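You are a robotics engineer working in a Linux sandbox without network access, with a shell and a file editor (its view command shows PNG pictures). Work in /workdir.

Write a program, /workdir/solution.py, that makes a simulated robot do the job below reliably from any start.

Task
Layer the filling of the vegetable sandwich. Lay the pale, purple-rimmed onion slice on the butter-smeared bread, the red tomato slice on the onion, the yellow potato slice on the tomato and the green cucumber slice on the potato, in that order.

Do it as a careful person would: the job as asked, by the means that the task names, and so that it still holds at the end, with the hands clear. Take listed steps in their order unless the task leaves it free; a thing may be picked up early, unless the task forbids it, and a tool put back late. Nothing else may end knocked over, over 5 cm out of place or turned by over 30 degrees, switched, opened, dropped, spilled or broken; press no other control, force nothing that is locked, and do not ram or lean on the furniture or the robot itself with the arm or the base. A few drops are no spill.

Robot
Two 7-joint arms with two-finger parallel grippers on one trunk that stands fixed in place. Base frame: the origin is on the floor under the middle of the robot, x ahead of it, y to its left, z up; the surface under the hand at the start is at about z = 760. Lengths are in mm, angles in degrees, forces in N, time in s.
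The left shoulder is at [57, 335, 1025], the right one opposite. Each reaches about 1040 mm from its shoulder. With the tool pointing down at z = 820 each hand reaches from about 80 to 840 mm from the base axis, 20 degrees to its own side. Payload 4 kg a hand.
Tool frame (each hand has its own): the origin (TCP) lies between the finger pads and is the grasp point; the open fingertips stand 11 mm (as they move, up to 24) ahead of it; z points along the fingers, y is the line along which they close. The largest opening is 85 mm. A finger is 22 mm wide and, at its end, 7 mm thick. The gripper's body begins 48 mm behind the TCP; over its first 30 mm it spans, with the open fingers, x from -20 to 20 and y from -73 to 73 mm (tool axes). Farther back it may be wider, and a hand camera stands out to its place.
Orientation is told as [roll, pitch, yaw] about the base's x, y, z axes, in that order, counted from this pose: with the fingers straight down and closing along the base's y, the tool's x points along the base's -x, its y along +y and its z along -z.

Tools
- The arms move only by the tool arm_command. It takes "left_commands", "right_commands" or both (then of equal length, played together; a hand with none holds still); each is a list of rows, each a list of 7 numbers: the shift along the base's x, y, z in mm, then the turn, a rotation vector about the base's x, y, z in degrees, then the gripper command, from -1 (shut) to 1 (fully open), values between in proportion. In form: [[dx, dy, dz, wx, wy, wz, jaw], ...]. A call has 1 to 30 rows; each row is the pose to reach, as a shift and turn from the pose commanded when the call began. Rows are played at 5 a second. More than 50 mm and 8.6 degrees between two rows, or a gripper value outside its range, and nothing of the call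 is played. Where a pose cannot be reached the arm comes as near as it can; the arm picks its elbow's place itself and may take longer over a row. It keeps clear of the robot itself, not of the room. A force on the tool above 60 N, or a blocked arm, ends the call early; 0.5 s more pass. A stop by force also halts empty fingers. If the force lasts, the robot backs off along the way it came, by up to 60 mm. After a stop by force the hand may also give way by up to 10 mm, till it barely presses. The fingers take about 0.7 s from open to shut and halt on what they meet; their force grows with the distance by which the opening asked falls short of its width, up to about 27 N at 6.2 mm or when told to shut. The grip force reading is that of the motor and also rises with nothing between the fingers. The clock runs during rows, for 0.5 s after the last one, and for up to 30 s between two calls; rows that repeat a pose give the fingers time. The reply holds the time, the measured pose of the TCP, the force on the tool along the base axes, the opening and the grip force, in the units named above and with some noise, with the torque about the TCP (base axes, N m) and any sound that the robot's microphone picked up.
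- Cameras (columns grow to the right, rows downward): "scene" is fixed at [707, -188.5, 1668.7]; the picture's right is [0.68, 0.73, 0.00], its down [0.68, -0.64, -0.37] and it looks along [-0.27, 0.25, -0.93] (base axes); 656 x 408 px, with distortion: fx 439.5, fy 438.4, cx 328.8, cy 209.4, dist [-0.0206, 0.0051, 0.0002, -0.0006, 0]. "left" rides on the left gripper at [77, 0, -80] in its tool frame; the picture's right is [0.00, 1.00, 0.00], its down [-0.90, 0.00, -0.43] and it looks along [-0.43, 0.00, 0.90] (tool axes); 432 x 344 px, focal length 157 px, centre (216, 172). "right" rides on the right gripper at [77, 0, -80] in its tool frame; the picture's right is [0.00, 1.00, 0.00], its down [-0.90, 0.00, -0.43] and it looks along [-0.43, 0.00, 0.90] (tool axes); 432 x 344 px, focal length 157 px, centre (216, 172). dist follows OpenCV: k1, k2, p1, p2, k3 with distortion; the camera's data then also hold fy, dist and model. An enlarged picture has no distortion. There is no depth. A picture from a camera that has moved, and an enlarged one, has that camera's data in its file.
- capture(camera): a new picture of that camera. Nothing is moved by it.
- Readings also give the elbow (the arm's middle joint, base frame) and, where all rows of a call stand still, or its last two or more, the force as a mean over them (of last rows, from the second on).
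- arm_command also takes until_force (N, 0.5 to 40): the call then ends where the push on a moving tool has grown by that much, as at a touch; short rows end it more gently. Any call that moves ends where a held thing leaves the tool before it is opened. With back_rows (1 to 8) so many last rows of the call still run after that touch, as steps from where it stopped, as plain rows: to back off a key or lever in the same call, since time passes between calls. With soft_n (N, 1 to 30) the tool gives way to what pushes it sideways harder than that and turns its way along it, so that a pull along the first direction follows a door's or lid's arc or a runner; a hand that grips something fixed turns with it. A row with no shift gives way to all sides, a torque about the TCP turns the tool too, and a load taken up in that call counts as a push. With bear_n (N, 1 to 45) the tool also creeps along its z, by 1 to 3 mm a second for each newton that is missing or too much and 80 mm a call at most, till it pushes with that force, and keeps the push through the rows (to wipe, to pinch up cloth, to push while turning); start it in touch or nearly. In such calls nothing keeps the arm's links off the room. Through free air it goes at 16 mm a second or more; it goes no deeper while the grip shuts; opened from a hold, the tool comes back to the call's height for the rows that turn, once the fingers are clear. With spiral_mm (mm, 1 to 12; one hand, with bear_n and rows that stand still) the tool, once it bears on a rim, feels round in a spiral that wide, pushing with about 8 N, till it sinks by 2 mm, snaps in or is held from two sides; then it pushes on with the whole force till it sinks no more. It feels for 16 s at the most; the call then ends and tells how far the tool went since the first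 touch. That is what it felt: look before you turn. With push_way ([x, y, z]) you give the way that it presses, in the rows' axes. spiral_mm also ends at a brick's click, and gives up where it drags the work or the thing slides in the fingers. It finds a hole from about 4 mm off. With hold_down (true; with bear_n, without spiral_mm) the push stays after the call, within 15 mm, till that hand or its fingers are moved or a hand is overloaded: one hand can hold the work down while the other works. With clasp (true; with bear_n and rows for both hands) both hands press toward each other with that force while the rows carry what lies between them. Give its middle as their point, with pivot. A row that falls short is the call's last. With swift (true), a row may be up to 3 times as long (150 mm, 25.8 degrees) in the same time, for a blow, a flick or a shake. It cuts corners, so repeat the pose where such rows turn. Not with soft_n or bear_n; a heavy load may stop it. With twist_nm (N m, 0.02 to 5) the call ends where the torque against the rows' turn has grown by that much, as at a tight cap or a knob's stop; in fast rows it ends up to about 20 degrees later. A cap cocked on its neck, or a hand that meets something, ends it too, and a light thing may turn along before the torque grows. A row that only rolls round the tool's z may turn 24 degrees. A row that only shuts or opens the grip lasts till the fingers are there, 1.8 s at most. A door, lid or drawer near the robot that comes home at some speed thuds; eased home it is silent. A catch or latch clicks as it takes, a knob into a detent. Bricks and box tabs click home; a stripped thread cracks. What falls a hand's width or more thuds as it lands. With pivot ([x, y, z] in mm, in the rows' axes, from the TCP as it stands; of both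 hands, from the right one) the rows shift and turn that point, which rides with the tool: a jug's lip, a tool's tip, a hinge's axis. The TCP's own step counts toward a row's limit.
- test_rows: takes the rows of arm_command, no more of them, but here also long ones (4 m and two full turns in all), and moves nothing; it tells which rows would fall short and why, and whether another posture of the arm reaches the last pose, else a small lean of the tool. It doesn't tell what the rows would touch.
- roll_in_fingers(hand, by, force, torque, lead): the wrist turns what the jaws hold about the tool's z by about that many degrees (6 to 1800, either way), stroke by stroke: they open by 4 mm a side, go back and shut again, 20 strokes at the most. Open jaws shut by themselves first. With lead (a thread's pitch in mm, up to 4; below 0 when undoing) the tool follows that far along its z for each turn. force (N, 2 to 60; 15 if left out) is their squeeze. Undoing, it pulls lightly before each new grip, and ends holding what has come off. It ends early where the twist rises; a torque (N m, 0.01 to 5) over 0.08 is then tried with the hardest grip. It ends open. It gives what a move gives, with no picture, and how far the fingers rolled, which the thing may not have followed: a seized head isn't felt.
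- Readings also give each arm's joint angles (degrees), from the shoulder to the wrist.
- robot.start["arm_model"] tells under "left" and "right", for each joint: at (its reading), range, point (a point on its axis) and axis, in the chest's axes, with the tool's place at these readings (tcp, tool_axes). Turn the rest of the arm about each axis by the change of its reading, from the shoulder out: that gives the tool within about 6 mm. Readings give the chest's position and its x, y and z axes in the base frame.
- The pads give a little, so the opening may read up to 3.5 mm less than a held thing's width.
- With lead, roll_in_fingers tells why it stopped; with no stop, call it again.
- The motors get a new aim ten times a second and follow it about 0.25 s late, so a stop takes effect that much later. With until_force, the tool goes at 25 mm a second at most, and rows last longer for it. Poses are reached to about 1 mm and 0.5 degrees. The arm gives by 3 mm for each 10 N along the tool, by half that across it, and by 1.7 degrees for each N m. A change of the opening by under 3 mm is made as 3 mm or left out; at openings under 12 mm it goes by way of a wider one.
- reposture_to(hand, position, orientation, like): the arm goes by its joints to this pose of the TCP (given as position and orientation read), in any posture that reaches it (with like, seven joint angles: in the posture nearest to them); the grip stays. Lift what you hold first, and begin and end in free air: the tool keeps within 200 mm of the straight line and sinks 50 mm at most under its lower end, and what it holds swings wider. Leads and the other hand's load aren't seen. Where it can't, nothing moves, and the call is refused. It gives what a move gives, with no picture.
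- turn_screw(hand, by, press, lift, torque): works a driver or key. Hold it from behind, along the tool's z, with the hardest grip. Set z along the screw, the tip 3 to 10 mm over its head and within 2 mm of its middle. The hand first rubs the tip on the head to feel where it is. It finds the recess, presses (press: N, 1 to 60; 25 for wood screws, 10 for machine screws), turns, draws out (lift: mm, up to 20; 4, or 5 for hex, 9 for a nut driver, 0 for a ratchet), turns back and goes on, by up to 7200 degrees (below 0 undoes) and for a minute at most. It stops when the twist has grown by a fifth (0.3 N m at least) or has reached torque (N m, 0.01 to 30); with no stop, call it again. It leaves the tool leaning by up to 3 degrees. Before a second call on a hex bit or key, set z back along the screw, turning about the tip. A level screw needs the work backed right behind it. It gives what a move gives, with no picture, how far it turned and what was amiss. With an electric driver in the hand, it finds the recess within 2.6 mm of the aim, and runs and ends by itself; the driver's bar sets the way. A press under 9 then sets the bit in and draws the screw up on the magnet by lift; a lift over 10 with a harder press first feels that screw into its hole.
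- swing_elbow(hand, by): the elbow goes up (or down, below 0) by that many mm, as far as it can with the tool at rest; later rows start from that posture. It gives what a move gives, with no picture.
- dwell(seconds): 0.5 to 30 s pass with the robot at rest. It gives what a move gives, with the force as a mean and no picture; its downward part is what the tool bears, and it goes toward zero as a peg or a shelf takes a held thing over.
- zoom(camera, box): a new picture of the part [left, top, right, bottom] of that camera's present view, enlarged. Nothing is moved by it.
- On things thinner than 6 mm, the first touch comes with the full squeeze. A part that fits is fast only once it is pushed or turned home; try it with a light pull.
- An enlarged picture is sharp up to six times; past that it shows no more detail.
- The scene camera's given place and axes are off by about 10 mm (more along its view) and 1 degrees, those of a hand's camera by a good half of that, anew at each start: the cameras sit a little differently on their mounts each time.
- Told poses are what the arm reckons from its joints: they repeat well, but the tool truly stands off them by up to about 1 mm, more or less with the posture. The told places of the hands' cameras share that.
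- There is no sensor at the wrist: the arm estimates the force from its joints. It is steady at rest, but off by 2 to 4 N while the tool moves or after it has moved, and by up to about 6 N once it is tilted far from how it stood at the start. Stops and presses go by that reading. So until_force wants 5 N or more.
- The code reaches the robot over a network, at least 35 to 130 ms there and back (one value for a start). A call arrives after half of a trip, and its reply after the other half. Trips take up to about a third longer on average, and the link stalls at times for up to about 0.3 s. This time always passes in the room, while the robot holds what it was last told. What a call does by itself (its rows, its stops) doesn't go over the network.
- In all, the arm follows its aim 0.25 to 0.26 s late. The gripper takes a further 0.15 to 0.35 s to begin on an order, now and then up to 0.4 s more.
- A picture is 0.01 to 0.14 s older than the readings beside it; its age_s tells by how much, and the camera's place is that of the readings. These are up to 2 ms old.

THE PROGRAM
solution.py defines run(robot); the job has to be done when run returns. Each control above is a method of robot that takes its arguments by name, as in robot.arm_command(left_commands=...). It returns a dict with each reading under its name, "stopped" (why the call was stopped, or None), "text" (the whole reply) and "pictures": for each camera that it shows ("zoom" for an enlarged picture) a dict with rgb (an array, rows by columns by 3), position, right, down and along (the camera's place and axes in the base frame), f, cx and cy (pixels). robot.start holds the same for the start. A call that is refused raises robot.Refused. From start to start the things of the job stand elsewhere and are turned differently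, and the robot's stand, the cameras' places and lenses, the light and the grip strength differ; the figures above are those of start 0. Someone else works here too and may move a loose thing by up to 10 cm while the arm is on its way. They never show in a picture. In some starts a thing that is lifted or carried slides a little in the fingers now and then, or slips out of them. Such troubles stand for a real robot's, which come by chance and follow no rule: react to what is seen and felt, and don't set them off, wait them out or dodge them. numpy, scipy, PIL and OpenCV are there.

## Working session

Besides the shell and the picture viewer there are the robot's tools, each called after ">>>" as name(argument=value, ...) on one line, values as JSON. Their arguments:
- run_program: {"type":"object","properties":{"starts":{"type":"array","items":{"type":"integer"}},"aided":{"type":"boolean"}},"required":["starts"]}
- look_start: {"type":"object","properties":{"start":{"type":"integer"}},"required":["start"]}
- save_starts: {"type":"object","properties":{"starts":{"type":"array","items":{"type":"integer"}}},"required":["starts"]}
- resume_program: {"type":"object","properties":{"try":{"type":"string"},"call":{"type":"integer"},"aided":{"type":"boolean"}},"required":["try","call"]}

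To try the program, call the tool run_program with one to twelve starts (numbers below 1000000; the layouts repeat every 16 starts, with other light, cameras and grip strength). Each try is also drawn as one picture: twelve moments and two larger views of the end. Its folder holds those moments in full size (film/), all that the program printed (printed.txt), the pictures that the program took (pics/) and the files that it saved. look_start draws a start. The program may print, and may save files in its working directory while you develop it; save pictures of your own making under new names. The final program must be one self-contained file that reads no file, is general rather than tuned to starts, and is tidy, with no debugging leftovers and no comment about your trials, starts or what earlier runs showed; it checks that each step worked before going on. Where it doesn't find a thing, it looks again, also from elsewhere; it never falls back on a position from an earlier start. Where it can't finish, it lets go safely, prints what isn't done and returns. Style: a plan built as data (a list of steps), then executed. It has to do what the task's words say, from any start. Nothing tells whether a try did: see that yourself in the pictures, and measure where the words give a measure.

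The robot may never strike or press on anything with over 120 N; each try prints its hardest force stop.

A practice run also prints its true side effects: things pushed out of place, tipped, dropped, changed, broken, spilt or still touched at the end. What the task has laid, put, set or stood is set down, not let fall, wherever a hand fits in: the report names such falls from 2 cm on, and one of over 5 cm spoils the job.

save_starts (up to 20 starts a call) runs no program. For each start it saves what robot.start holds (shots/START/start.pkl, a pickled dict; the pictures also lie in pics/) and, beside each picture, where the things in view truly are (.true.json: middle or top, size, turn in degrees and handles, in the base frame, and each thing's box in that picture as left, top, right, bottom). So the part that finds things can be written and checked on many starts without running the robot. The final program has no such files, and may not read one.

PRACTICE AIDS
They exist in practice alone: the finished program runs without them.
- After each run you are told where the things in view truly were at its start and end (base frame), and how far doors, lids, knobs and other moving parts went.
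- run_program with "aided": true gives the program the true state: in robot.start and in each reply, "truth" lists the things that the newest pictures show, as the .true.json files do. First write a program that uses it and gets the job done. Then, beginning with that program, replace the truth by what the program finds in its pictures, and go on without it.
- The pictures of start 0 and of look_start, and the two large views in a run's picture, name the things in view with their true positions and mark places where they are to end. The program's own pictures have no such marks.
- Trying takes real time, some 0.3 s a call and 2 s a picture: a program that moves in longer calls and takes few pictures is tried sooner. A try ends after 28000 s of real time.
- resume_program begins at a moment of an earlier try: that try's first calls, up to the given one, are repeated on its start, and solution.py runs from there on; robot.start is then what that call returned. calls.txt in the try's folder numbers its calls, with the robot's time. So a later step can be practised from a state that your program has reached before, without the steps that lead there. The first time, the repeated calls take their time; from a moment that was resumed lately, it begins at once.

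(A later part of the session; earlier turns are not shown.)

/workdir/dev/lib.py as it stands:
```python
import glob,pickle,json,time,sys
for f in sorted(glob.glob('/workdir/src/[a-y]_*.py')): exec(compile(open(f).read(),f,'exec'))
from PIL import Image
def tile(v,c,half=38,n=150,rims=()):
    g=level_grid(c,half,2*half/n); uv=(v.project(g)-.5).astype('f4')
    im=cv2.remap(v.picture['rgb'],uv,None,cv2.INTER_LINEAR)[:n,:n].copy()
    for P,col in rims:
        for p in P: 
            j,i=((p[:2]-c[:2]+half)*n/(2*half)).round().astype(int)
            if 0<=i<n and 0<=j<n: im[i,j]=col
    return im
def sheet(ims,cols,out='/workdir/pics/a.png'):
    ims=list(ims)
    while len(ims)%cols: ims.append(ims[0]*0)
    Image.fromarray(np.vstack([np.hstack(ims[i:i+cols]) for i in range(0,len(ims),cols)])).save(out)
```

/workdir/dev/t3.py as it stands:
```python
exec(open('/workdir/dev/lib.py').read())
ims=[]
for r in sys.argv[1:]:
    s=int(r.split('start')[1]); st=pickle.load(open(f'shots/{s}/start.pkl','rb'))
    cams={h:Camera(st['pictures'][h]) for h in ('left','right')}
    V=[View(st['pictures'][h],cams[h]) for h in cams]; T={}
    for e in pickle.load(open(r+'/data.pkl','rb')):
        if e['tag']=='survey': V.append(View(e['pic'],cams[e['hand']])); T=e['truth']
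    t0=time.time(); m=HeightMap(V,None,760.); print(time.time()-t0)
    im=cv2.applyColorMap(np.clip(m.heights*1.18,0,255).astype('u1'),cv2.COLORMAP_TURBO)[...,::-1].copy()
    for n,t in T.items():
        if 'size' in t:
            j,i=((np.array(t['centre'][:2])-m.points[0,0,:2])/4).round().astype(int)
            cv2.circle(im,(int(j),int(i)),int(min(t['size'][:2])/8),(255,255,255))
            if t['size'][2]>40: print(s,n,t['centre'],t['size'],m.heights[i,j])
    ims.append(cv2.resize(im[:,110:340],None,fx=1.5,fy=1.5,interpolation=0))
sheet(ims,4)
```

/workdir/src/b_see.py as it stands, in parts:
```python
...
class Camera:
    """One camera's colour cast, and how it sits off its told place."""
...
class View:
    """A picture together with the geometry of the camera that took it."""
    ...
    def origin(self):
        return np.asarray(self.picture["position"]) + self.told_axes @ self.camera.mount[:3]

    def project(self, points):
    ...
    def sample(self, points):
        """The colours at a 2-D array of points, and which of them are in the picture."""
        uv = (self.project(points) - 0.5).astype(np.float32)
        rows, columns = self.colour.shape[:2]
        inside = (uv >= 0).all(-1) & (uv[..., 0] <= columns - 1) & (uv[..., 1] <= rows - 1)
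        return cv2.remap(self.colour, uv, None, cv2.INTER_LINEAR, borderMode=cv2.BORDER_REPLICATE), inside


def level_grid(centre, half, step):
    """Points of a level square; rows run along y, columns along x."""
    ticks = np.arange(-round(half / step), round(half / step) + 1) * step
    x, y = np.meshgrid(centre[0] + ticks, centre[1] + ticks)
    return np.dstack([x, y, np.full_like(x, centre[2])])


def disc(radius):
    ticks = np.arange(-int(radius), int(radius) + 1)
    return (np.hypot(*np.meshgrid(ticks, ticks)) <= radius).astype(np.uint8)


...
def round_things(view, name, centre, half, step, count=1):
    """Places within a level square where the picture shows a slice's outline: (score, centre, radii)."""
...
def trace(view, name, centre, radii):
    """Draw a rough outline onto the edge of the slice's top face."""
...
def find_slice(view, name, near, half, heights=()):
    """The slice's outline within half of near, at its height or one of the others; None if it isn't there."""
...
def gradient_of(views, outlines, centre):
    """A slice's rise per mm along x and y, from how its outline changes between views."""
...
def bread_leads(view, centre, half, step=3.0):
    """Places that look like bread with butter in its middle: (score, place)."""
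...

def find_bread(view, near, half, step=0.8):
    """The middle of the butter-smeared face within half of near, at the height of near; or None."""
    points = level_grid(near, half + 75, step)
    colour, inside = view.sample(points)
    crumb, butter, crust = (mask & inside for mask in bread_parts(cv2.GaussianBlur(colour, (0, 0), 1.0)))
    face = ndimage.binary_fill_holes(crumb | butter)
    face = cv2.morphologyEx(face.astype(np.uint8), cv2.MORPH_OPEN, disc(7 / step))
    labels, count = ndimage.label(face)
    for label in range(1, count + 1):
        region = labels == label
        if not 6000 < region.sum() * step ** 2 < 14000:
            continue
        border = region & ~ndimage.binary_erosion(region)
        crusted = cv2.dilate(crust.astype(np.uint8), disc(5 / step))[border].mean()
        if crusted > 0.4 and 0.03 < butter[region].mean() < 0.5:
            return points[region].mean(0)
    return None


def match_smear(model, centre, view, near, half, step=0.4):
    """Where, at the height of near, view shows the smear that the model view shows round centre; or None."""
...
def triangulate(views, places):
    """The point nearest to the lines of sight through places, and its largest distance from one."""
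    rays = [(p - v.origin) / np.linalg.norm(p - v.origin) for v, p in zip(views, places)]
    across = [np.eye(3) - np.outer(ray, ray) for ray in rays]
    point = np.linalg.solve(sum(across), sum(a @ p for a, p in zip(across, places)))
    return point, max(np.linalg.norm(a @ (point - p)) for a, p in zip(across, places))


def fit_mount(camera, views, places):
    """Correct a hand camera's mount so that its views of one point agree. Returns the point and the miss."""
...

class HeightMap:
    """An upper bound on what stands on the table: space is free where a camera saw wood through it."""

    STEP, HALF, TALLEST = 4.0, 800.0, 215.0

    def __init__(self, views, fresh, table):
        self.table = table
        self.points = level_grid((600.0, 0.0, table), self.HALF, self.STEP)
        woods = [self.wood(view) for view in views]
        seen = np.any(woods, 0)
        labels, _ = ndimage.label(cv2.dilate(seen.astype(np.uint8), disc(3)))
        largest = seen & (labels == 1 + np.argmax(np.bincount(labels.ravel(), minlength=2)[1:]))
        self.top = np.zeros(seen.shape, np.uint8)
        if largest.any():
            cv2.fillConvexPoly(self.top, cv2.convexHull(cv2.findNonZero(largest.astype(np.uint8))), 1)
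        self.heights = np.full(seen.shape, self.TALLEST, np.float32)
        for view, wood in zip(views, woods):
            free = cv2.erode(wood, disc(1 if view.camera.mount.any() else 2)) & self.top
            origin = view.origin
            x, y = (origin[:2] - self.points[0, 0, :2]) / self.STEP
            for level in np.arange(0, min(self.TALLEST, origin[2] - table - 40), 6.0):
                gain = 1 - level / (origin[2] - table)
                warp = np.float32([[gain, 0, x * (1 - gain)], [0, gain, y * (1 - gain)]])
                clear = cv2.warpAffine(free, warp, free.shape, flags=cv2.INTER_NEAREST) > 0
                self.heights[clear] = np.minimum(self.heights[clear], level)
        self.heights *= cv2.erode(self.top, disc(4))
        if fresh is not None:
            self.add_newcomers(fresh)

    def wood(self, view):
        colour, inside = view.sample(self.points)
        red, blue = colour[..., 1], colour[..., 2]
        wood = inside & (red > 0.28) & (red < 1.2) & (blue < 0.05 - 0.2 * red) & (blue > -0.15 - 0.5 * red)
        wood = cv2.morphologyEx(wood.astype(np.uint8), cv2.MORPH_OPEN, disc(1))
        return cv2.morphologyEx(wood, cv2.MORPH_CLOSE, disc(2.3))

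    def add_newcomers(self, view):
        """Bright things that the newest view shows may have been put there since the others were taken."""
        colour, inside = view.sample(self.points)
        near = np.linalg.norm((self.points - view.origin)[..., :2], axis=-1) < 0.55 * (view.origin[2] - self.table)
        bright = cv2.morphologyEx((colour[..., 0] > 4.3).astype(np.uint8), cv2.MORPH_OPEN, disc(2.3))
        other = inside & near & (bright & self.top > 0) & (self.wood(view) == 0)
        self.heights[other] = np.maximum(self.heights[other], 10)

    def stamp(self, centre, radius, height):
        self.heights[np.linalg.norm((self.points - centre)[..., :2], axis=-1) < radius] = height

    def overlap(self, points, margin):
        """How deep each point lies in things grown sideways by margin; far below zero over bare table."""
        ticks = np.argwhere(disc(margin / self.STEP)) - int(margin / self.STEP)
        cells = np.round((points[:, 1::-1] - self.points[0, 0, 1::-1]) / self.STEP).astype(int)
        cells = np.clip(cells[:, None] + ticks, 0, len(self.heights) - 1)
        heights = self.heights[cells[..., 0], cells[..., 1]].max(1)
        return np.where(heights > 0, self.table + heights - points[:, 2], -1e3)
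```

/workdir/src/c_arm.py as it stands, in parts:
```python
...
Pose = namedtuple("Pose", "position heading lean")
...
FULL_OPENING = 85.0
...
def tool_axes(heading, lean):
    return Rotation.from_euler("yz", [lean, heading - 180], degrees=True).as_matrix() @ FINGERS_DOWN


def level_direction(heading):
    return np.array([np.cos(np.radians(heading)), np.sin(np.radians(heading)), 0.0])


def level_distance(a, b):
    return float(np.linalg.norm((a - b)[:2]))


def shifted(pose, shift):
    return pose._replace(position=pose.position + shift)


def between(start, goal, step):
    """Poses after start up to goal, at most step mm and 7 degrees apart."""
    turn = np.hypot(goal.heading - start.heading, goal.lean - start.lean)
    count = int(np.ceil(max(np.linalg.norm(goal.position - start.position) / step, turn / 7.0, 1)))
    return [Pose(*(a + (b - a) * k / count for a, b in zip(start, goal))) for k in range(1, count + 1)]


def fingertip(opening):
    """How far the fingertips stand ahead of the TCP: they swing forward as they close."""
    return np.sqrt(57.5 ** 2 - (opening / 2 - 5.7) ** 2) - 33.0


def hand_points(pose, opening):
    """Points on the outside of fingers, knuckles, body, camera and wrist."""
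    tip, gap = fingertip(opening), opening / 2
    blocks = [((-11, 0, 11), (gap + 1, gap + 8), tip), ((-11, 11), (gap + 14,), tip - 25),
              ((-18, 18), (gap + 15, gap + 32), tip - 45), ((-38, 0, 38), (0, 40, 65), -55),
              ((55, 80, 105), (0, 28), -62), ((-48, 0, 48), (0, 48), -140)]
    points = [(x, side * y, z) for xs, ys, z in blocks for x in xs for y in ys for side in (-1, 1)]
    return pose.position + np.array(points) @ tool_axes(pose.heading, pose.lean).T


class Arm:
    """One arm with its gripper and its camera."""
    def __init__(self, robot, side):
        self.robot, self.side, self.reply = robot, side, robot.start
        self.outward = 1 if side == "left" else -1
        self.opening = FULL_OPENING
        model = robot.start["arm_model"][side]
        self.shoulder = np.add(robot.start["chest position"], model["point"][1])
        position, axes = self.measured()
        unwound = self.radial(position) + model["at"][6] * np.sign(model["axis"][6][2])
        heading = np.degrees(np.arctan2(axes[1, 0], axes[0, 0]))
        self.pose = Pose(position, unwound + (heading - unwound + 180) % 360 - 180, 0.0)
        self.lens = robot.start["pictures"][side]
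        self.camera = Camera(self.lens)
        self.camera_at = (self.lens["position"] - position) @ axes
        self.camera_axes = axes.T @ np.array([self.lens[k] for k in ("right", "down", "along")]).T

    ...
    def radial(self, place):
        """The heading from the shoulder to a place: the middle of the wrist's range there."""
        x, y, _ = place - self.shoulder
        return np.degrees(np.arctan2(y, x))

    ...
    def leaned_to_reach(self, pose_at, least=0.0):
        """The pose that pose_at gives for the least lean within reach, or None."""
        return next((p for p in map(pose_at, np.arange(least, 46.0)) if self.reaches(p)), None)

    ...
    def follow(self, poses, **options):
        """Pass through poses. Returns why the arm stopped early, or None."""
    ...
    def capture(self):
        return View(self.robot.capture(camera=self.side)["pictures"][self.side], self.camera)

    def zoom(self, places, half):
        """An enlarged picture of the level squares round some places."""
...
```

View /workdir/pics/a.png

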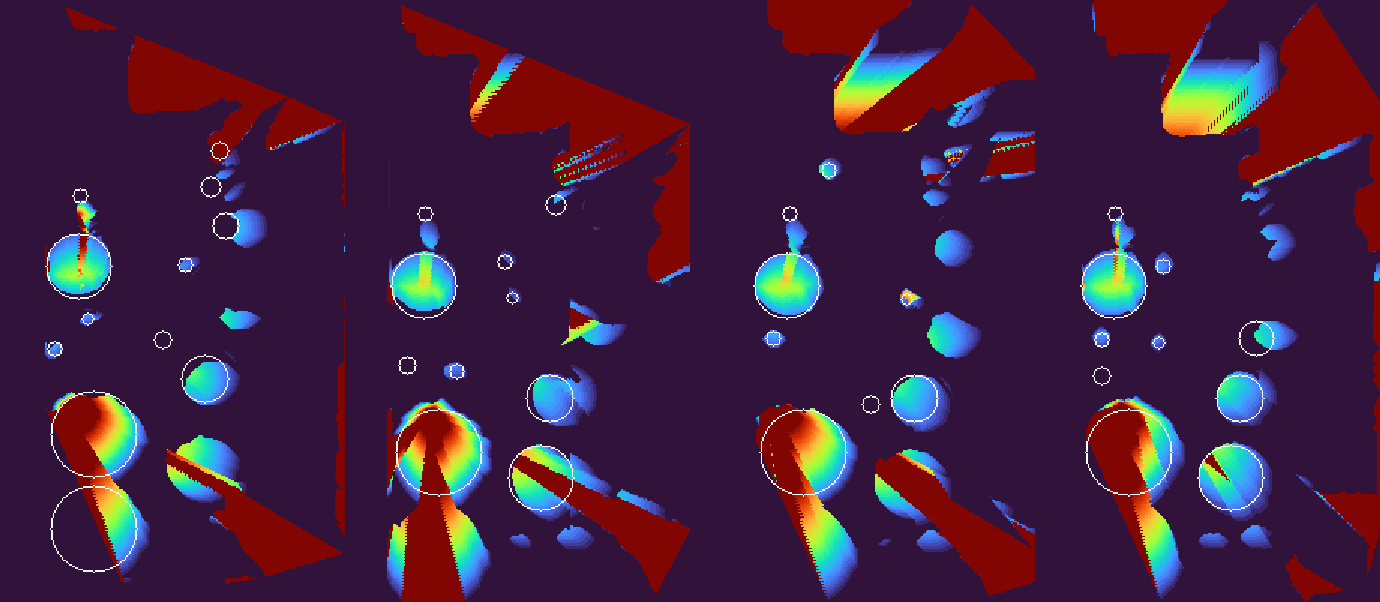

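```bash
cd /workdir && cat > dev/t4.py <<'EOF'
exec(open('/workdir/dev/lib.py').read())
ims=[]
for s in map(int,sys.argv[1:]):
    st=pickle.load(open(f'shots/{s}/start.pkl','rb')); T={}
    for c in st['pictures']:
        for t in json.load(open(f'shots/{s}/pics/000_{c}.true.json'))['things']: T[t['name']]=t
    b=T.get('tomato ketchup bottle')
    print(s,b and b['centre'],[(n[:6],t['centre'][:2]) for n,t in T.items() if n.endswith('slice') and 'size' in t])
    if not b: continue
    v=View(st['pictures']['right'],Camera(st['pictures']['right']))
    u,w=v.project(np.array(b['centre'],float)).astype(int); u=int(np.clip(u,60,372)); w=int(np.clip(w,60,284))
    crop=np.s_[w-60:w+60,u-60:u+60]
    c=v.colour[crop]
    a=[v.picture['rgb'][crop],cv2.applyColorMap(np.clip(c[...,1]*128,0,255).astype('u1'),cv2.COLORMAP_TURBO)[...,::-1],cv2.applyColorMap(np.clip(c[...,2]*200+200,0,255).astype('u1'),cv2.COLORMAP_TURBO)[...,::-1]]
    ims+=[cv2.resize(np.ascontiguousarray(i),None,fx=2,fy=2,interpolation=0) for i in a]
sheet(ims,6)
EOF
python3 dev/t4.py 9 13 14 25 29 30 41 45
```

```text
9 [825.0, -350.0, 858.0] [('onion ', [708.0, -264.0]), ('tomato', [615.0, 226.0]), ('boiled', [602.0, 80.0]), ('cucumb', [682.0, 125.0])]
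13 None [('onion ', [742.0, -416.0]), ('tomato', [801.0, -55.0]), ('boiled', [705.0, 167.0]), ('cucumb', [656.0, 6.0])]
14 None [('onion ', [695.0, -332.0]), ('tomato', [591.0, 215.0]), ('boiled', [686.0, 92.0]), ('cucumb', [626.0, -86.0])]
25 None [('onion ', [708.0, -264.0]), ('tomato', [615.0, 226.0]), ('boiled', [602.0, 81.0]), ('cucumb', [682.0, 125.0])]
29 None [('onion ', [742.0, -416.0]), ('tomato', [801.0, -55.0]), ('boiled', [705.0, 167.0]), ('cucumb', [656.0, 6.0])]
30 [825.0, -350.0, 858.0] [('onion ', [695.0, -332.0]), ('tomato', [591.0, 215.0]), ('boiled', [686.0, 92.0]), ('cucumb', [626.0, -86.0])]
41 None [('onion ', [708.0, -264.0]), ('tomato', [615.0, 226.0]), ('boiled', [602.0, 80.0]), ('cucumb', [682.0, 125.0])]
45 None [('onion ', [742.0, -416.0]), ('tomato', [801.0, -55.0]), ('boiled', [705.0, 167.0]), ('cucumb', [656.0, 6.0])]
```

View /workdir/pics/a.png

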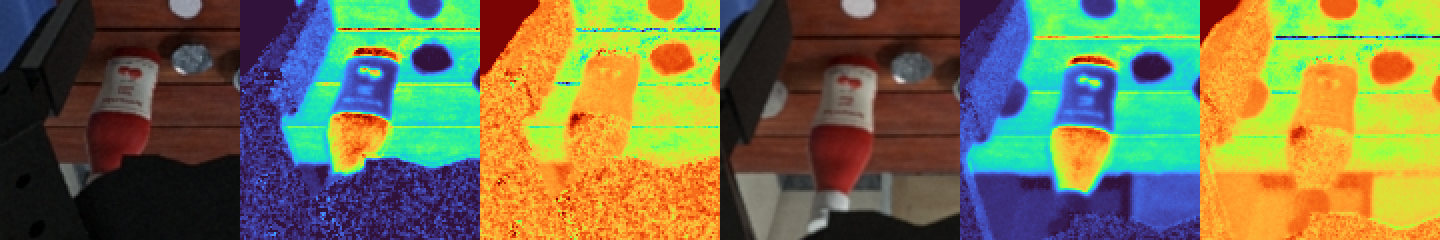

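```bash
cd /workdir && python3 - <<'EOF'
s=open('src/b_see.py').read()
i=s.index('class HeightMap:')
s=s[:i]+'''class HeightMap:
    """An upper bound on what stands on the table: space is free where a camera saw wood through it."""

    STEP, HALF, BOWL, TALLEST = 4.0, 800.0, 45.0, 215.0

    def __init__(self, views, table):
        self.table = table
        self.points = level_grid((600.0, 0.0, table), self.HALF, self.STEP)
        woods = [self.wood(view) for view in views]
        seen = np.any(woods, 0)
        labels, _ = ndimage.label(cv2.dilate(seen.astype(np.uint8), disc(3)))
        largest = seen & (labels == 1 + np.argmax(np.bincount(labels[seen], minlength=2)[1:]))
        top = np.zeros(seen.shape, np.uint8)
        if largest.any():
            cv2.fillConvexPoly(top, cv2.convexHull(cv2.findNonZero(largest.astype(np.uint8))), 1)
        self.heights = np.full(seen.shape, self.TALLEST, np.float32)
        for view, wood in zip(views, woods):
            self.carve(view.origin, wood & top)
        self.heights = np.maximum(self.heights, self.BOWL * self.covered(views, woods)) * cv2.erode(top, disc(3))

    def wood(self, view):
        colour, inside = view.sample(self.points)
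        red, blue = colour[..., 1], colour[..., 2]
        wood = inside & (red > 0.28) & (red < 1.15) & (blue < 0.05 - 0.2 * red) & (blue > -0.15 - 0.5 * red)
        wood = cv2.morphologyEx(wood.astype(np.uint8), cv2.MORPH_OPEN, disc(1))
        return cv2.morphologyEx(wood, cv2.MORPH_CLOSE, disc(2.3))

    def carve(self, origin, free):
        x, y = (origin[:2] - self.points[0, 0, :2]) / self.STEP
        for level in np.arange(0, min(self.TALLEST, origin[2] - self.table - 40), 6.0):
            gain = 1 - level / (origin[2] - self.table)
            warp = np.float32([[gain, 0, x * (1 - gain)], [0, gain, y * (1 - gain)]])
            clear = cv2.warpAffine(free, warp, free.shape, flags=cv2.INTER_NEAREST) > 0
            self.heights[clear] = np.minimum(self.heights[clear], level)

    def covered(self, views, woods):
        """Steel walls mirror the wood and rims overhang it, so the steepest view decides what is bare table."""
        steepest = np.full(self.heights.shape, 0.9)
        covered = np.zeros(self.heights.shape, bool)
        for view, wood in zip(views, woods):
            slant = np.linalg.norm((self.points - view.origin)[..., :2], axis=-1) / (view.origin[2] - self.table)
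            above_hand = view.project(self.points)[..., 1] < view.picture["cy"] + 0.15 * view.picture["f"]
            decides = view.sample(self.points)[1] & above_hand & (slant < steepest + 0.1)
            covered[decides], steepest[decides] = wood[decides] == 0, slant[decides]
        return covered

    def stamp(self, centre, radius, height):
        self.heights[np.linalg.norm((self.points - centre)[..., :2], axis=-1) < radius] = height

    def overlap(self, points, margin):
        """How deep each point lies in things grown sideways by margin; far below zero over bare table."""
        ticks = np.argwhere(disc(margin / self.STEP)) - int(margin / self.STEP)
        cells = np.round((points[:, 1::-1] - self.points[0, 0, 1::-1]) / self.STEP).astype(int)
        cells = np.clip(cells[:, None] + ticks, 0, len(self.heights) - 1)
        heights = self.heights[cells[..., 0], cells[..., 1]].max(1)
        return np.where(heights > 0, self.table + heights - points[:, 2], -1e3)
'''
open('src/b_see.py','w').write(s)
s=open('dev/t3.py').read()
s=s.replace("if e['tag']=='survey': V.append(View(e['pic'],cams[e['hand']])); T=e['truth']","if e['tag']=='survey' or e['tag']=='wide': V.append(View(e['pic'],cams[e['hand']]))\n        if e['tag']=='survey': T=e['truth']\n        T={**e['truth'],**T}").replace("HeightMap(V,None,760.)","HeightMap(V,760.)")
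open('dev/t3.py','w').write(s)
EOF
python3 dev/t3.py runs/007_start{1,2,3,6}
```

```text
0.25716137886047363
1 tomato ketchup bottle [825.0, -400.0, 858.0] [82.0, 52.0, 195.0] 18.0
1 steel bowl of green chutney [828.0, 50.0, 782.0] [100.0, 98.0, 44.0] 0.0
1 lunch box [680.0, -570.0, 782.0] [210.0, 138.0, 43.0] 215.0
0.2524282932281494
2 tomato ketchup bottle [825.0, -350.0, 858.0] [82.0, 52.0, 195.0] 42.0
2 steel bowl of green chutney [828.0, 100.0, 782.0] [100.0, 98.0, 44.0] 0.0
2 lunch box [680.0, -520.0, 782.0] [210.0, 138.0, 43.0] 215.0
0.2327432632446289
3 lunch box [730.0, -520.0, 782.0] [210.0, 138.0, 43.0] 144.0
3 tomato ketchup bottle [875.0, -350.0, 858.0] [82.0, 52.0, 195.0] 6.0
3 sandwich press [584.0, -795.0, 794.0] [300.0, 263.0, 67.0] 215.0
3 steel bowl of green chutney [878.0, 100.0, 782.0] [100.0, 98.0, 44.0] 45.0
0.2699470520019531
6 steel bowl of green chutney [828.0, 100.0, 782.0] [100.0, 98.0, 44.0] 0.0
6 tomato ketchup bottle [825.0, -350.0, 858.0] [82.0, 52.0, 195.0] 96.0
6 lunch box [680.0, -520.0, 782.0] [210.0, 138.0, 43.0] 120.0
```

View /workdir/pics/a.png

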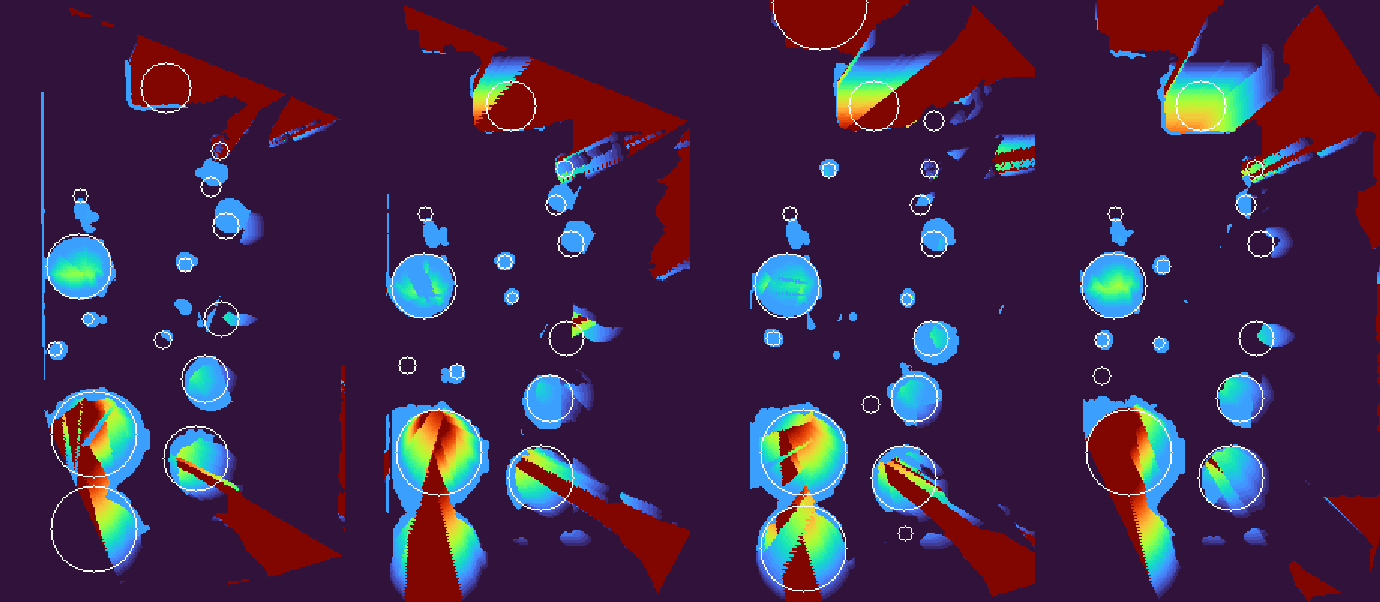

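```bash
cd /workdir && cat > dev/t5.py <<'EOF'
exec(open('/workdir/dev/lib.py').read())
ims=[]
for r in sys.argv[1:]:
    s=int(r.split('start')[1]); st=pickle.load(open(f'shots/{s}/start.pkl','rb'))
    cams={h:Camera(st['pictures'][h]) for h in ('left','right')}
    D=pickle.load(open(r+'/data.pkl','rb')); B=np.array(D[-1]['truth']['tomato ketchup bottle']['centre'],float)
    for v in [View(st['pictures']['right'],cams['right'])]+[View(e['pic'],cams[e['hand']]) for e in D if e['tag'] in('survey','wide')]:
        u,w=v.project(B).astype(int)
        if not(0<u<432 and 0<w<344): continue
        u=int(np.clip(u,60,372)); w=int(np.clip(w,60,284)); crop=np.s_[w-60:w+60,u-60:u+60]
        c=cv2.blur(v.colour,(3,3))[crop]; red,blue=c[...,1],c[...,2]
        wood=(red > 0.28) & (red < 1.15) & (blue < 0.05 - 0.2 * red) & (blue > -0.15 - 0.5 * red)
        a=v.picture['rgb'][crop].copy(); b=a.copy(); b[wood]=(0,255,0)
        ims+=[cv2.resize(i,None,fx=1.4,fy=1.4,interpolation=0) for i in (a,b)]
sheet(ims,8)
EOF
python3 dev/t5.py runs/007_start{1,2,3,6}
```

```text
(no output)
```

View /workdir/pics/a.png

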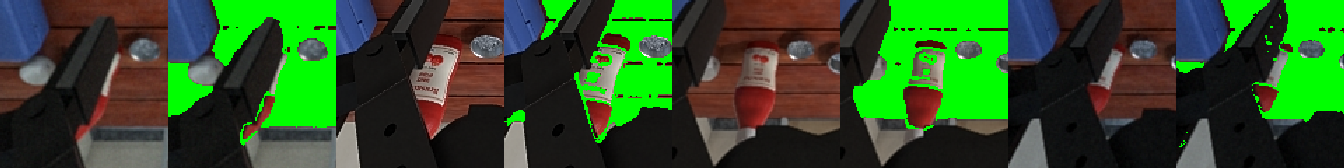

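```bash
cd /workdir && python3 - <<'EOF'
s=open('src/b_see.py').read()
s=s.replace('''            self.carve(view.origin, wood & top)
        self.heights = np.maximum(self.heights, self.BOWL * self.covered(views, woods)) * cv2.erode(top, disc(3))
''','''            self.carve(view.origin, cv2.erode(wood, disc(5)) & top)
        self.mark_footprints(views, woods)
        self.heights *= cv2.erode(top, disc(3))
''')
a=s.index('    def covered(self'); b=s.index('    def stamp(')
s=s[:a]+'''    def mark_footprints(self, views, woods):
        """Steel walls mirror the wood and rims overhang it, so the steepest view decides what is bare table."""
        steepest = np.full(self.heights.shape, 0.9)
        covered = np.maximum(self.heights, self.BOWL)
        for view, wood in zip(views, woods):
            slant = np.linalg.norm((self.points - view.origin)[..., :2], axis=-1) / (view.origin[2] - self.table)
            above_hand = view.project(self.points)[..., 1] < view.picture["cy"] + 0.15 * view.picture["f"]
            decides = view.sample(self.points)[1] & above_hand & (slant < steepest + 0.1)
            self.heights[decides], steepest[decides] = np.where(wood, 0, covered)[decides], slant[decides]

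'''+s[b:]
open('src/b_see.py','w').write(s)
EOF
python3 dev/t3.py runs/007_start{1,2,3,6}
```

```text
0.2510364055633545
1 tomato ketchup bottle [825.0, -400.0, 858.0] [82.0, 52.0, 195.0] 215.0
1 steel bowl of green chutney [828.0, 50.0, 782.0] [100.0, 98.0, 44.0] 84.0
1 lunch box [680.0, -570.0, 782.0] [210.0, 138.0, 43.0] 215.0
0.25292468070983887
2 tomato ketchup bottle [825.0, -350.0, 858.0] [82.0, 52.0, 195.0] 215.0
2 steel bowl of green chutney [828.0, 100.0, 782.0] [100.0, 98.0, 44.0] 215.0
2 lunch box [680.0, -520.0, 782.0] [210.0, 138.0, 43.0] 215.0
0.23794293403625488
3 lunch box [730.0, -520.0, 782.0] [210.0, 138.0, 43.0] 215.0
3 tomato ketchup bottle [875.0, -350.0, 858.0] [82.0, 52.0, 195.0] 215.0
3 sandwich press [584.0, -795.0, 794.0] [300.0, 263.0, 67.0] 215.0
3 steel bowl of green chutney [878.0, 100.0, 782.0] [100.0, 98.0, 44.0] 90.0
0.24057888984680176
6 steel bowl of green chutney [828.0, 100.0, 782.0] [100.0, 98.0, 44.0] 84.0
6 tomato ketchup bottle [825.0, -350.0, 858.0] [82.0, 52.0, 195.0] 215.0
6 lunch box [680.0, -520.0, 782.0] [210.0, 138.0, 43.0] 126.0
```

View /workdir/pics/a.png

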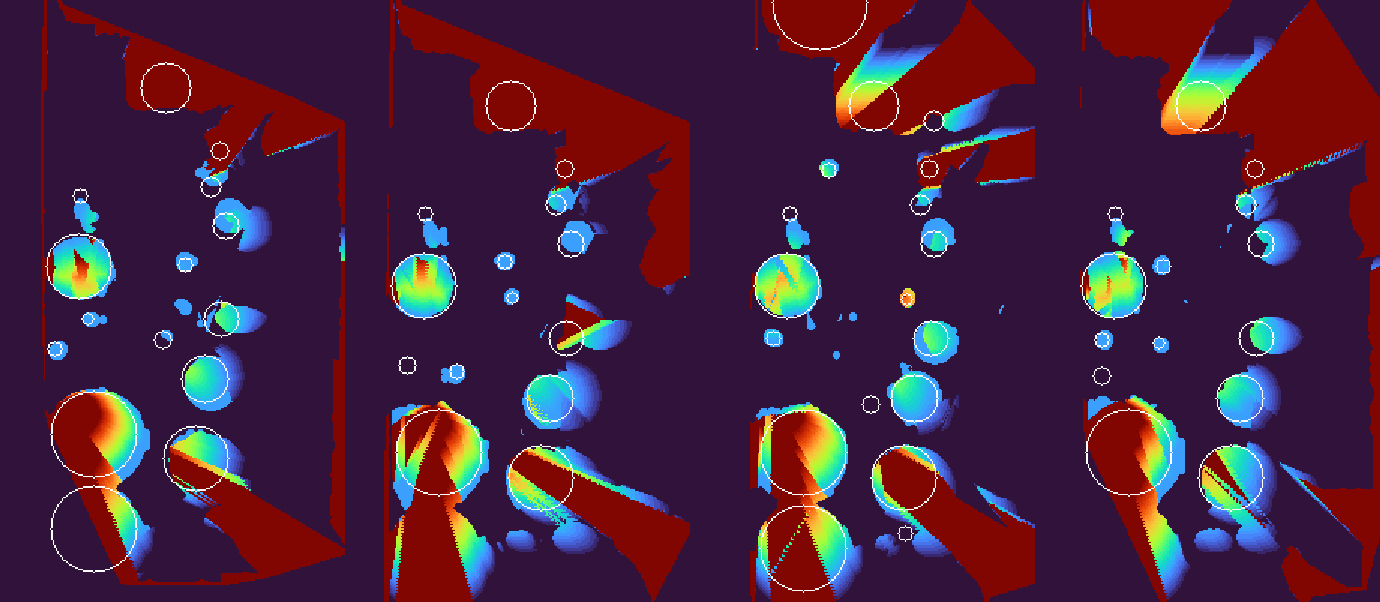

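```bash
cd /workdir && python3 - <<'EOF'
s=open('src/b_see.py').read()
a=s.index('    def mark_footprints(self'); b=s.index('    def stamp(')
s=s[:a]+'''    def mark_footprints(self, views, woods):
        """Steel walls mirror the wood and rims overhang it, so the steepest views decide what is bare table."""
        slants = []
        for view in views:
            slant = np.linalg.norm((self.points - view.origin)[..., :2], axis=-1) / (view.origin[2] - self.table)
            above_hand = view.project(self.points)[..., 1] < view.picture["cy"] + 0.15 * view.picture["f"]
            slants.append(np.where(view.sample(self.points)[1] & above_hand, slant, np.inf))
        steepest = np.min(slants, 0)
        bare = np.any(np.array(woods) & (np.array(slants) < np.maximum(steepest + 0.1, 0.45)), 0)
        self.heights = np.where(steepest < 0.9, np.maximum(self.heights, self.BOWL) * ~bare, self.heights)

'''+s[b:]
s=s.replace("self.heights *= cv2.erode(top, disc(3))","self.heights *= cv2.erode(top, disc(7))")
s=s.replace('''def find_bread(view, near, half, step=0.8):
    """The middle of the butter-smeared face within half of near, at the height of near; or None."""''','''def find_bread(view, near, half, covered=False, step=0.8):
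    """The middle of the butter-smeared face within half of near, at the height of near; or None."""''')
s=s.replace("if crusted > 0.4 and 0.03 < butter[region].mean() < 0.5:","if crusted > 0.4 and (covered or 0.03 < butter[region].mean() < 0.5):")
open('src/b_see.py','w').write(s)

s=open('src/c_arm.py').read()
s=s.replace('''    """Points on the outside of fingers, knuckles, body, camera and wrist."""
    tip, gap = fingertip(opening), opening / 2
    blocks = [((-11, 0, 11), (gap + 1, gap + 8), tip), ((-11, 11), (gap + 14,), tip - 25),
              ((-18, 18), (gap + 15, gap + 32), tip - 45), ((-38, 0, 38), (0, 40, 65), -55),
              ((55, 80, 105), (0, 28), -62), ((-48, 0, 48), (0, 48), -140)]
''','''    """Points on the outside of a held slice, the fingers, knuckles, body, camera and wrist."""
    tip, gap = fingertip(opening), opening / 2
    blocks = [((-22, 22), (10,), tip), ((-11, 0, 11), (gap + 1, gap + 8), tip), ((-11, 11), (gap + 14,), tip - 25),
              ((-18, 18), (gap + 15, gap + 32), tip - 45), ((-38, 0, 38), (0, 40, 65), -55),
              ((55, 80, 105), (0, 28), -62), ((-48, 0, 48), (0, 48), -140)]
''')
s=s.replace("        self.opening = FULL_OPENING\n        model","        self.opening, self.calibrated = FULL_OPENING, False\n        model")
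open('src/c_arm.py','w').write(s)
EOF
cat > src/d_job.py <<'EOF'


# ---------------------------------------------------------------- the job

Step = namedtuple("Step", "action things")
# centre: middle of the top face; rim: its edge, from the centre; gradient: its rise along x and y.
Slice = namedtuple("Slice", "centre rim gradient")
# offset: the slice's centre in the tool frame; lean: the tool's lean at which the slice is level.
Hold = namedtuple("Hold", "arm name offset radius lean origin heading")
# The camera stands height above a thing and side beside it, with the hand turned and leaning.
Look = namedtuple("Look", "turn lean side height")

MEASURING_LOOKS = [Look(0, 0, 0, 220), Look(0, 0, 85, 200), Look(0, 0, -85, 200)]
CALIBRATING_LOOKS = [Look(-95, 0, 0, 170), Look(0, 35, 0, 190), Look(95, 0, 0, 170), Look(0, 0, 0, 160)]
# x, distance from the middle and outward heading of a hand that overlooks the table; the first is its rest.
STATIONS = [(380, 410, 0), (560, 130, -10), (480, 600, 25), (640, 380, 0)]
STATION_Z, TRAVEL_Z = TABLE_Z + 290, TABLE_Z + 245
PLATE_RADIUS = 112.0
TOUCH_FORCE = 6.0
MOST_TRIES = 7


class Trouble(Exception):
    """A step did not work out. redo is the step to go back to, where that is an earlier one."""

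    def __init__(self, text, redo=None):
        super().__init__(text)
        self.redo = redo


def thickness(name):
    return BREAD_HEIGHT if name == "bread" else SLICES[name].thickness


def mean_radius(rim):
    return float(np.linalg.norm(rim, axis=1).mean())


def grasp_pose(name, piece, heading, lean, tilt):
    """Where the hand closes on a slice's edge with its fingertips just above the slice's underside."""
    face, tool = tool_axes(heading, tilt), tool_axes(heading, lean)
    across = piece.rim @ tool[:, 1]
    contacts = piece.rim[[across.argmin(), across.argmax()]]
    behind = min(11.0, 1.3 / max(np.tan(np.radians(lean - tilt)), 1e-3))
    corner = piece.centre + contacts.mean(0) + (thickness(name) - 1.0) * face[:, 2] - behind * face[:, 0]
    return Pose(corner - fingertip(np.ptp(across)) * tool[:, 2] + 11.0 * tool[:, 0], heading, lean)


class Job:
    """The steps of the plan and what is known about the table."""

    def __init__(self, robot):
        self.robot = robot
        self.arms = [Arm(robot, side) for side in ("left", "right")]
        self.scene_camera = Camera(robot.start["pictures"]["scene"])
        self.hand_views = [View(arm.lens, arm.camera) for arm in self.arms]
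        self.map = HeightMap(self.hand_views, TABLE_Z)
        self.leads = {}
        self.places = {}
        self.stack = []
        self.smear = None
        self.hold = None
        self.surveys = 0
        self.tries = 0
        self.failed_lifts = Counter()

    # -------- moving about

    def update_map(self):
        self.map = HeightMap(self.hand_views, TABLE_Z)
        for name, place in self.places.items():
            if name != "bread" and not (self.hold and self.hold.name == name):
                self.map.stamp(place, SLICES[name].radius + 8, place[2] - TABLE_Z + 2)
        if self.stack:
            self.map.stamp(self.places["bread"], PLATE_RADIUS, self.places[self.stack[-1]][2] - TABLE_Z + 2)

    def raised(self, arm, pose, margin):
        """The pose, lifted as far as it takes to keep the hand margin away from everything."""
        overlap = self.map.overlap(hand_points(pose, arm.opening), margin).max()
        return shifted(pose, max(overlap + margin, 0.0) * UP)

    def route(self, arm, stations, height, margin):
        """Poses through stations at the given height, higher where things stand in the way."""
        level = [arm.pose]
        for station in stations:
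            level += between(level[-1], station, margin)
        level = [self.raised(arm, shifted(p, (height - p.position[2]) * UP), margin) for p in level]
        heights = ndimage.maximum_filter1d([p.position[2] for p in level], 3)
        level = [shifted(p, (z - p.position[2]) * UP) for p, z in zip(level, heights)]
        level = [arm.leaned_to_reach(lambda lean: p._replace(lean=lean), p.lean) or p for p in level]
        poses = [arm.pose]
        for pose in level + [stations[-1]]:
            poses += between(poses[-1], pose, 1.4 * margin)
        return poses[1:] + poses[-1:]

    def travel(self, arm, goal):
        height = min(arm.pose.position[2], goal.position[2])
        if level_distance(arm.pose.position, goal.position) > 200 and not self.hold:
            height = max(height, TRAVEL_Z)
        self.watch(arm, arm.follow(self.route(arm, [goal], height, 28.0)))

    def carry(self, goal):
        """Take the held slice to goal, low over the table and round the things on it where that helps."""
        arm, start = self.hold.arm, self.hold.arm.pose
        middle = Pose(*((a + b) / 2 for a, b in zip(start, goal)))
        aside = np.cross(UP, goal.position - start.position) * 0.15
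        height = min(start.position[2], goal.position[2])
        routes = [self.route(arm, [shifted(middle, k * aside), goal], height, 14.0) for k in (0, 1, -1, 2, -2)]
        self.watch(arm, arm.follow(min(routes, key=lambda r: max(p.position[2] for p in r) + 0.5 * len(r))))

    def watch(self, arm, stopped):
        if not stopped:
            return
        if self.hold and self.hold.arm is arm:
            self.confirm_hold(arm.zoom([self.held_centre()], 42))
        raise Trouble(f"the {arm.side} arm was stopped: {stopped}")

    def go_to_station(self, arm, station):
        x, y, heading = station
        goal = Pose(np.array([x, arm.outward * y, STATION_Z]), arm.outward * heading, 30.0)
        if np.linalg.norm(arm.pose.position - goal.position) > 10:
            self.travel(arm, goal)

    def arm_for(self, place):
        """The arm that holds a slice, else the one nearest to both place and stack; the other makes room."""
        places = [place] + [self.places[name] for name in self.stack[:1]]
        arm = min(self.arms, key=lambda a: max(level_distance(a.shoulder, p) for p in places))
        arm = self.hold.arm if self.hold else arm
        for other in self.arms:
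            if other is not arm:
                self.go_to_station(other, STATIONS[0])
        return arm

    # -------- finding things

    def survey(self):
        """Overlook the table, from other stations each time, and note the likely places of all things."""
        views = self.hand_views[:2] if self.surveys == 0 else []
        for arm in self.arms:
            self.go_to_station(arm, STATIONS[self.surveys % len(STATIONS)])
            views.append(arm.capture())
            self.hand_views.append(views[-1])
            self.go_to_station(arm, STATIONS[0])
        views.append(View(self.robot.capture(camera="scene")["pictures"]["scene"], self.scene_camera))
        self.surveys += 1
        for name in LAYERS[len(self.stack):]:
            middle = np.array([600.0, 0.0, TABLE_Z + thickness(name)])
            found = [lead for view in views for lead in self.leads_in(view, name, middle, 750)]
            self.leads[name] = []
            for _, place in sorted(found, key=lambda f: -f[0] - sum(s for s, p in found if level_distance(p, f[1]) < 50)):
                if (min(level_distance(arm.shoulder, place) for arm in self.arms) < 1000
                        and all(level_distance(place, other) > 60 for other in self.leads[name])):
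                    self.leads[name].append(place)
            del self.leads[name][3:]
            if self.leads[name]:
                self.places[name] = self.leads[name].pop(0)
        self.update_map()

    def leads_in(self, view, name, centre, half):
        """Likely places of a thing in a wide picture, as (score, place); those of other things count less."""
        if name == "bread":
            return bread_leads(view, centre, half)
        others = [place for other, place in self.places.items() if other not in (name, "bread")]
        return [(score * (0.6 if any(level_distance(place, p) < 15 and abs(place[2] - p[2]) < 30 for p in others) else 1.0), place)
                for score, place, _ in round_things(view, name, centre, half, 2.2 if half > 300 else 1.4, 3)]

    def look_at(self, arm, target, look):
        heading = arm.radial(target) + look.turn + (0, 20, -20)[self.tries % 3]
        eye = target + look.height * UP + look.side * level_direction(heading + 90)

        def pose_at(lean):
            short = look.height * np.tan(np.radians(max(lean - 18, 0))) * level_direction(heading)
            return self.raised(arm, Pose(eye - short - tool_axes(heading, lean) @ arm.camera_at, heading, lean), 28.0)

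        pose = arm.leaned_to_reach(pose_at, look.lean)
        if pose is not None:
            self.travel(arm, pose)
        return pose is not None

    def spot(self, view, name, near, half):
        """Where a view shows the middle of a thing, at the height of near; or None."""
        if name == "bread":
            return match_smear(*self.smear, view, near, half)
        outline = find_slice(view, name, near, half)
        return outline and outline.centre

    def sight(self, arm, name, near):
        """Bring the camera above a thing that is within a hand's length of near: its rough place and a view."""
        if not self.look_at(arm, near, MEASURING_LOOKS[0]):
            raise Trouble(f"the {name} is out of reach")
        wide = arm.capture()
        self.hand_views.append(wide)
        heights = [near[2]] if name == "bread" else TABLE_Z + thickness(name) + np.array([0.0, 18.0, 36.0, 54.0])
        leads = [lead for z in heights for lead in self.leads_in(wide, name, np.append(near[:2], z), 150)]
        lead = max(leads, key=lambda f: f[0] - level_distance(f[1], near) / 2000, default=(0, near))[1]
        if level_distance(lead, near) > 25:
            self.look_at(arm, lead, MEASURING_LOOKS[0])
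        view = arm.zoom([lead], 90 if name == "bread" else 55)
        if name == "bread":
            place = find_bread(view, lead, 15)
            self.smear = (view, place)
        else:
            outline = find_slice(view, name, lead, 15, lead[2] + np.array([-12.0, 12.0]))
            place = outline and outline.centre
        return place, view

    def measure(self, arm, name, near):
        """Locate a thing from several sides; a camera's first use also finds how it sits on its hand."""
        place, view = self.sight(arm, name, near)
        if place is None:
            return None
        views = [view]
        for look in MEASURING_LOOKS[1:] + ([] if arm.calibrated else CALIBRATING_LOOKS):
            if self.look_at(arm, place, look):
                views.append(arm.zoom([place], 55))
        for half in (20, 6):
            seen = [(v, p) for v in views for p in [self.spot(v, name, place, half)] if p is not None]
            if len(seen) < (2 if arm.calibrated else 6):
                raise Trouble(f"the {name} does not show from enough sides")
            if arm.calibrated:
                place, miss = triangulate(*zip(*seen))
            else:
                place, miss = fit_mount(arm.camera, *zip(*seen))
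            if miss > 2.0 or not -4 < place[2] - TABLE_Z - min(thickness(name), 8) < 90:
                raise Trouble(f"the views of the {name} do not agree")
            if name == "bread":
                self.smear = (view, place)
        arm.calibrated = True
        if name == "bread":
            return Slice(place, None, np.zeros(2))
        views, outlines = zip(*((v, trace(v, name, p, np.linalg.norm(find_slice(v, name, p, 4).rim, axis=1))) for v, p in seen))
        return Slice(place, np.mean([o.rim for o in outlines], 0), gradient_of(views, outlines, place))

    def find(self, name):
        """Measure a thing at its last place; if it isn't near there, the next try looks elsewhere."""
        if name not in self.places:
            if self.leads.get(name):
                self.places[name] = self.leads[name].pop(0)
            else:
                self.put_back()
                self.survey()
        if name not in self.places:
            raise Trouble(f"the {name} is nowhere to be seen")
        arm = self.arm_for(self.places[name])
        if self.stack and not arm.calibrated:
            self.measure(arm, self.stack[-1], self.places[self.stack[-1]])
        found = self.measure(arm, name, self.places[name])
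        if found is None:
            del self.places[name]
            raise Trouble(f"the {name} is not where it was expected")
        self.places[name] = found.centre
        return arm, found
EOF
```

```text
(no output)
```

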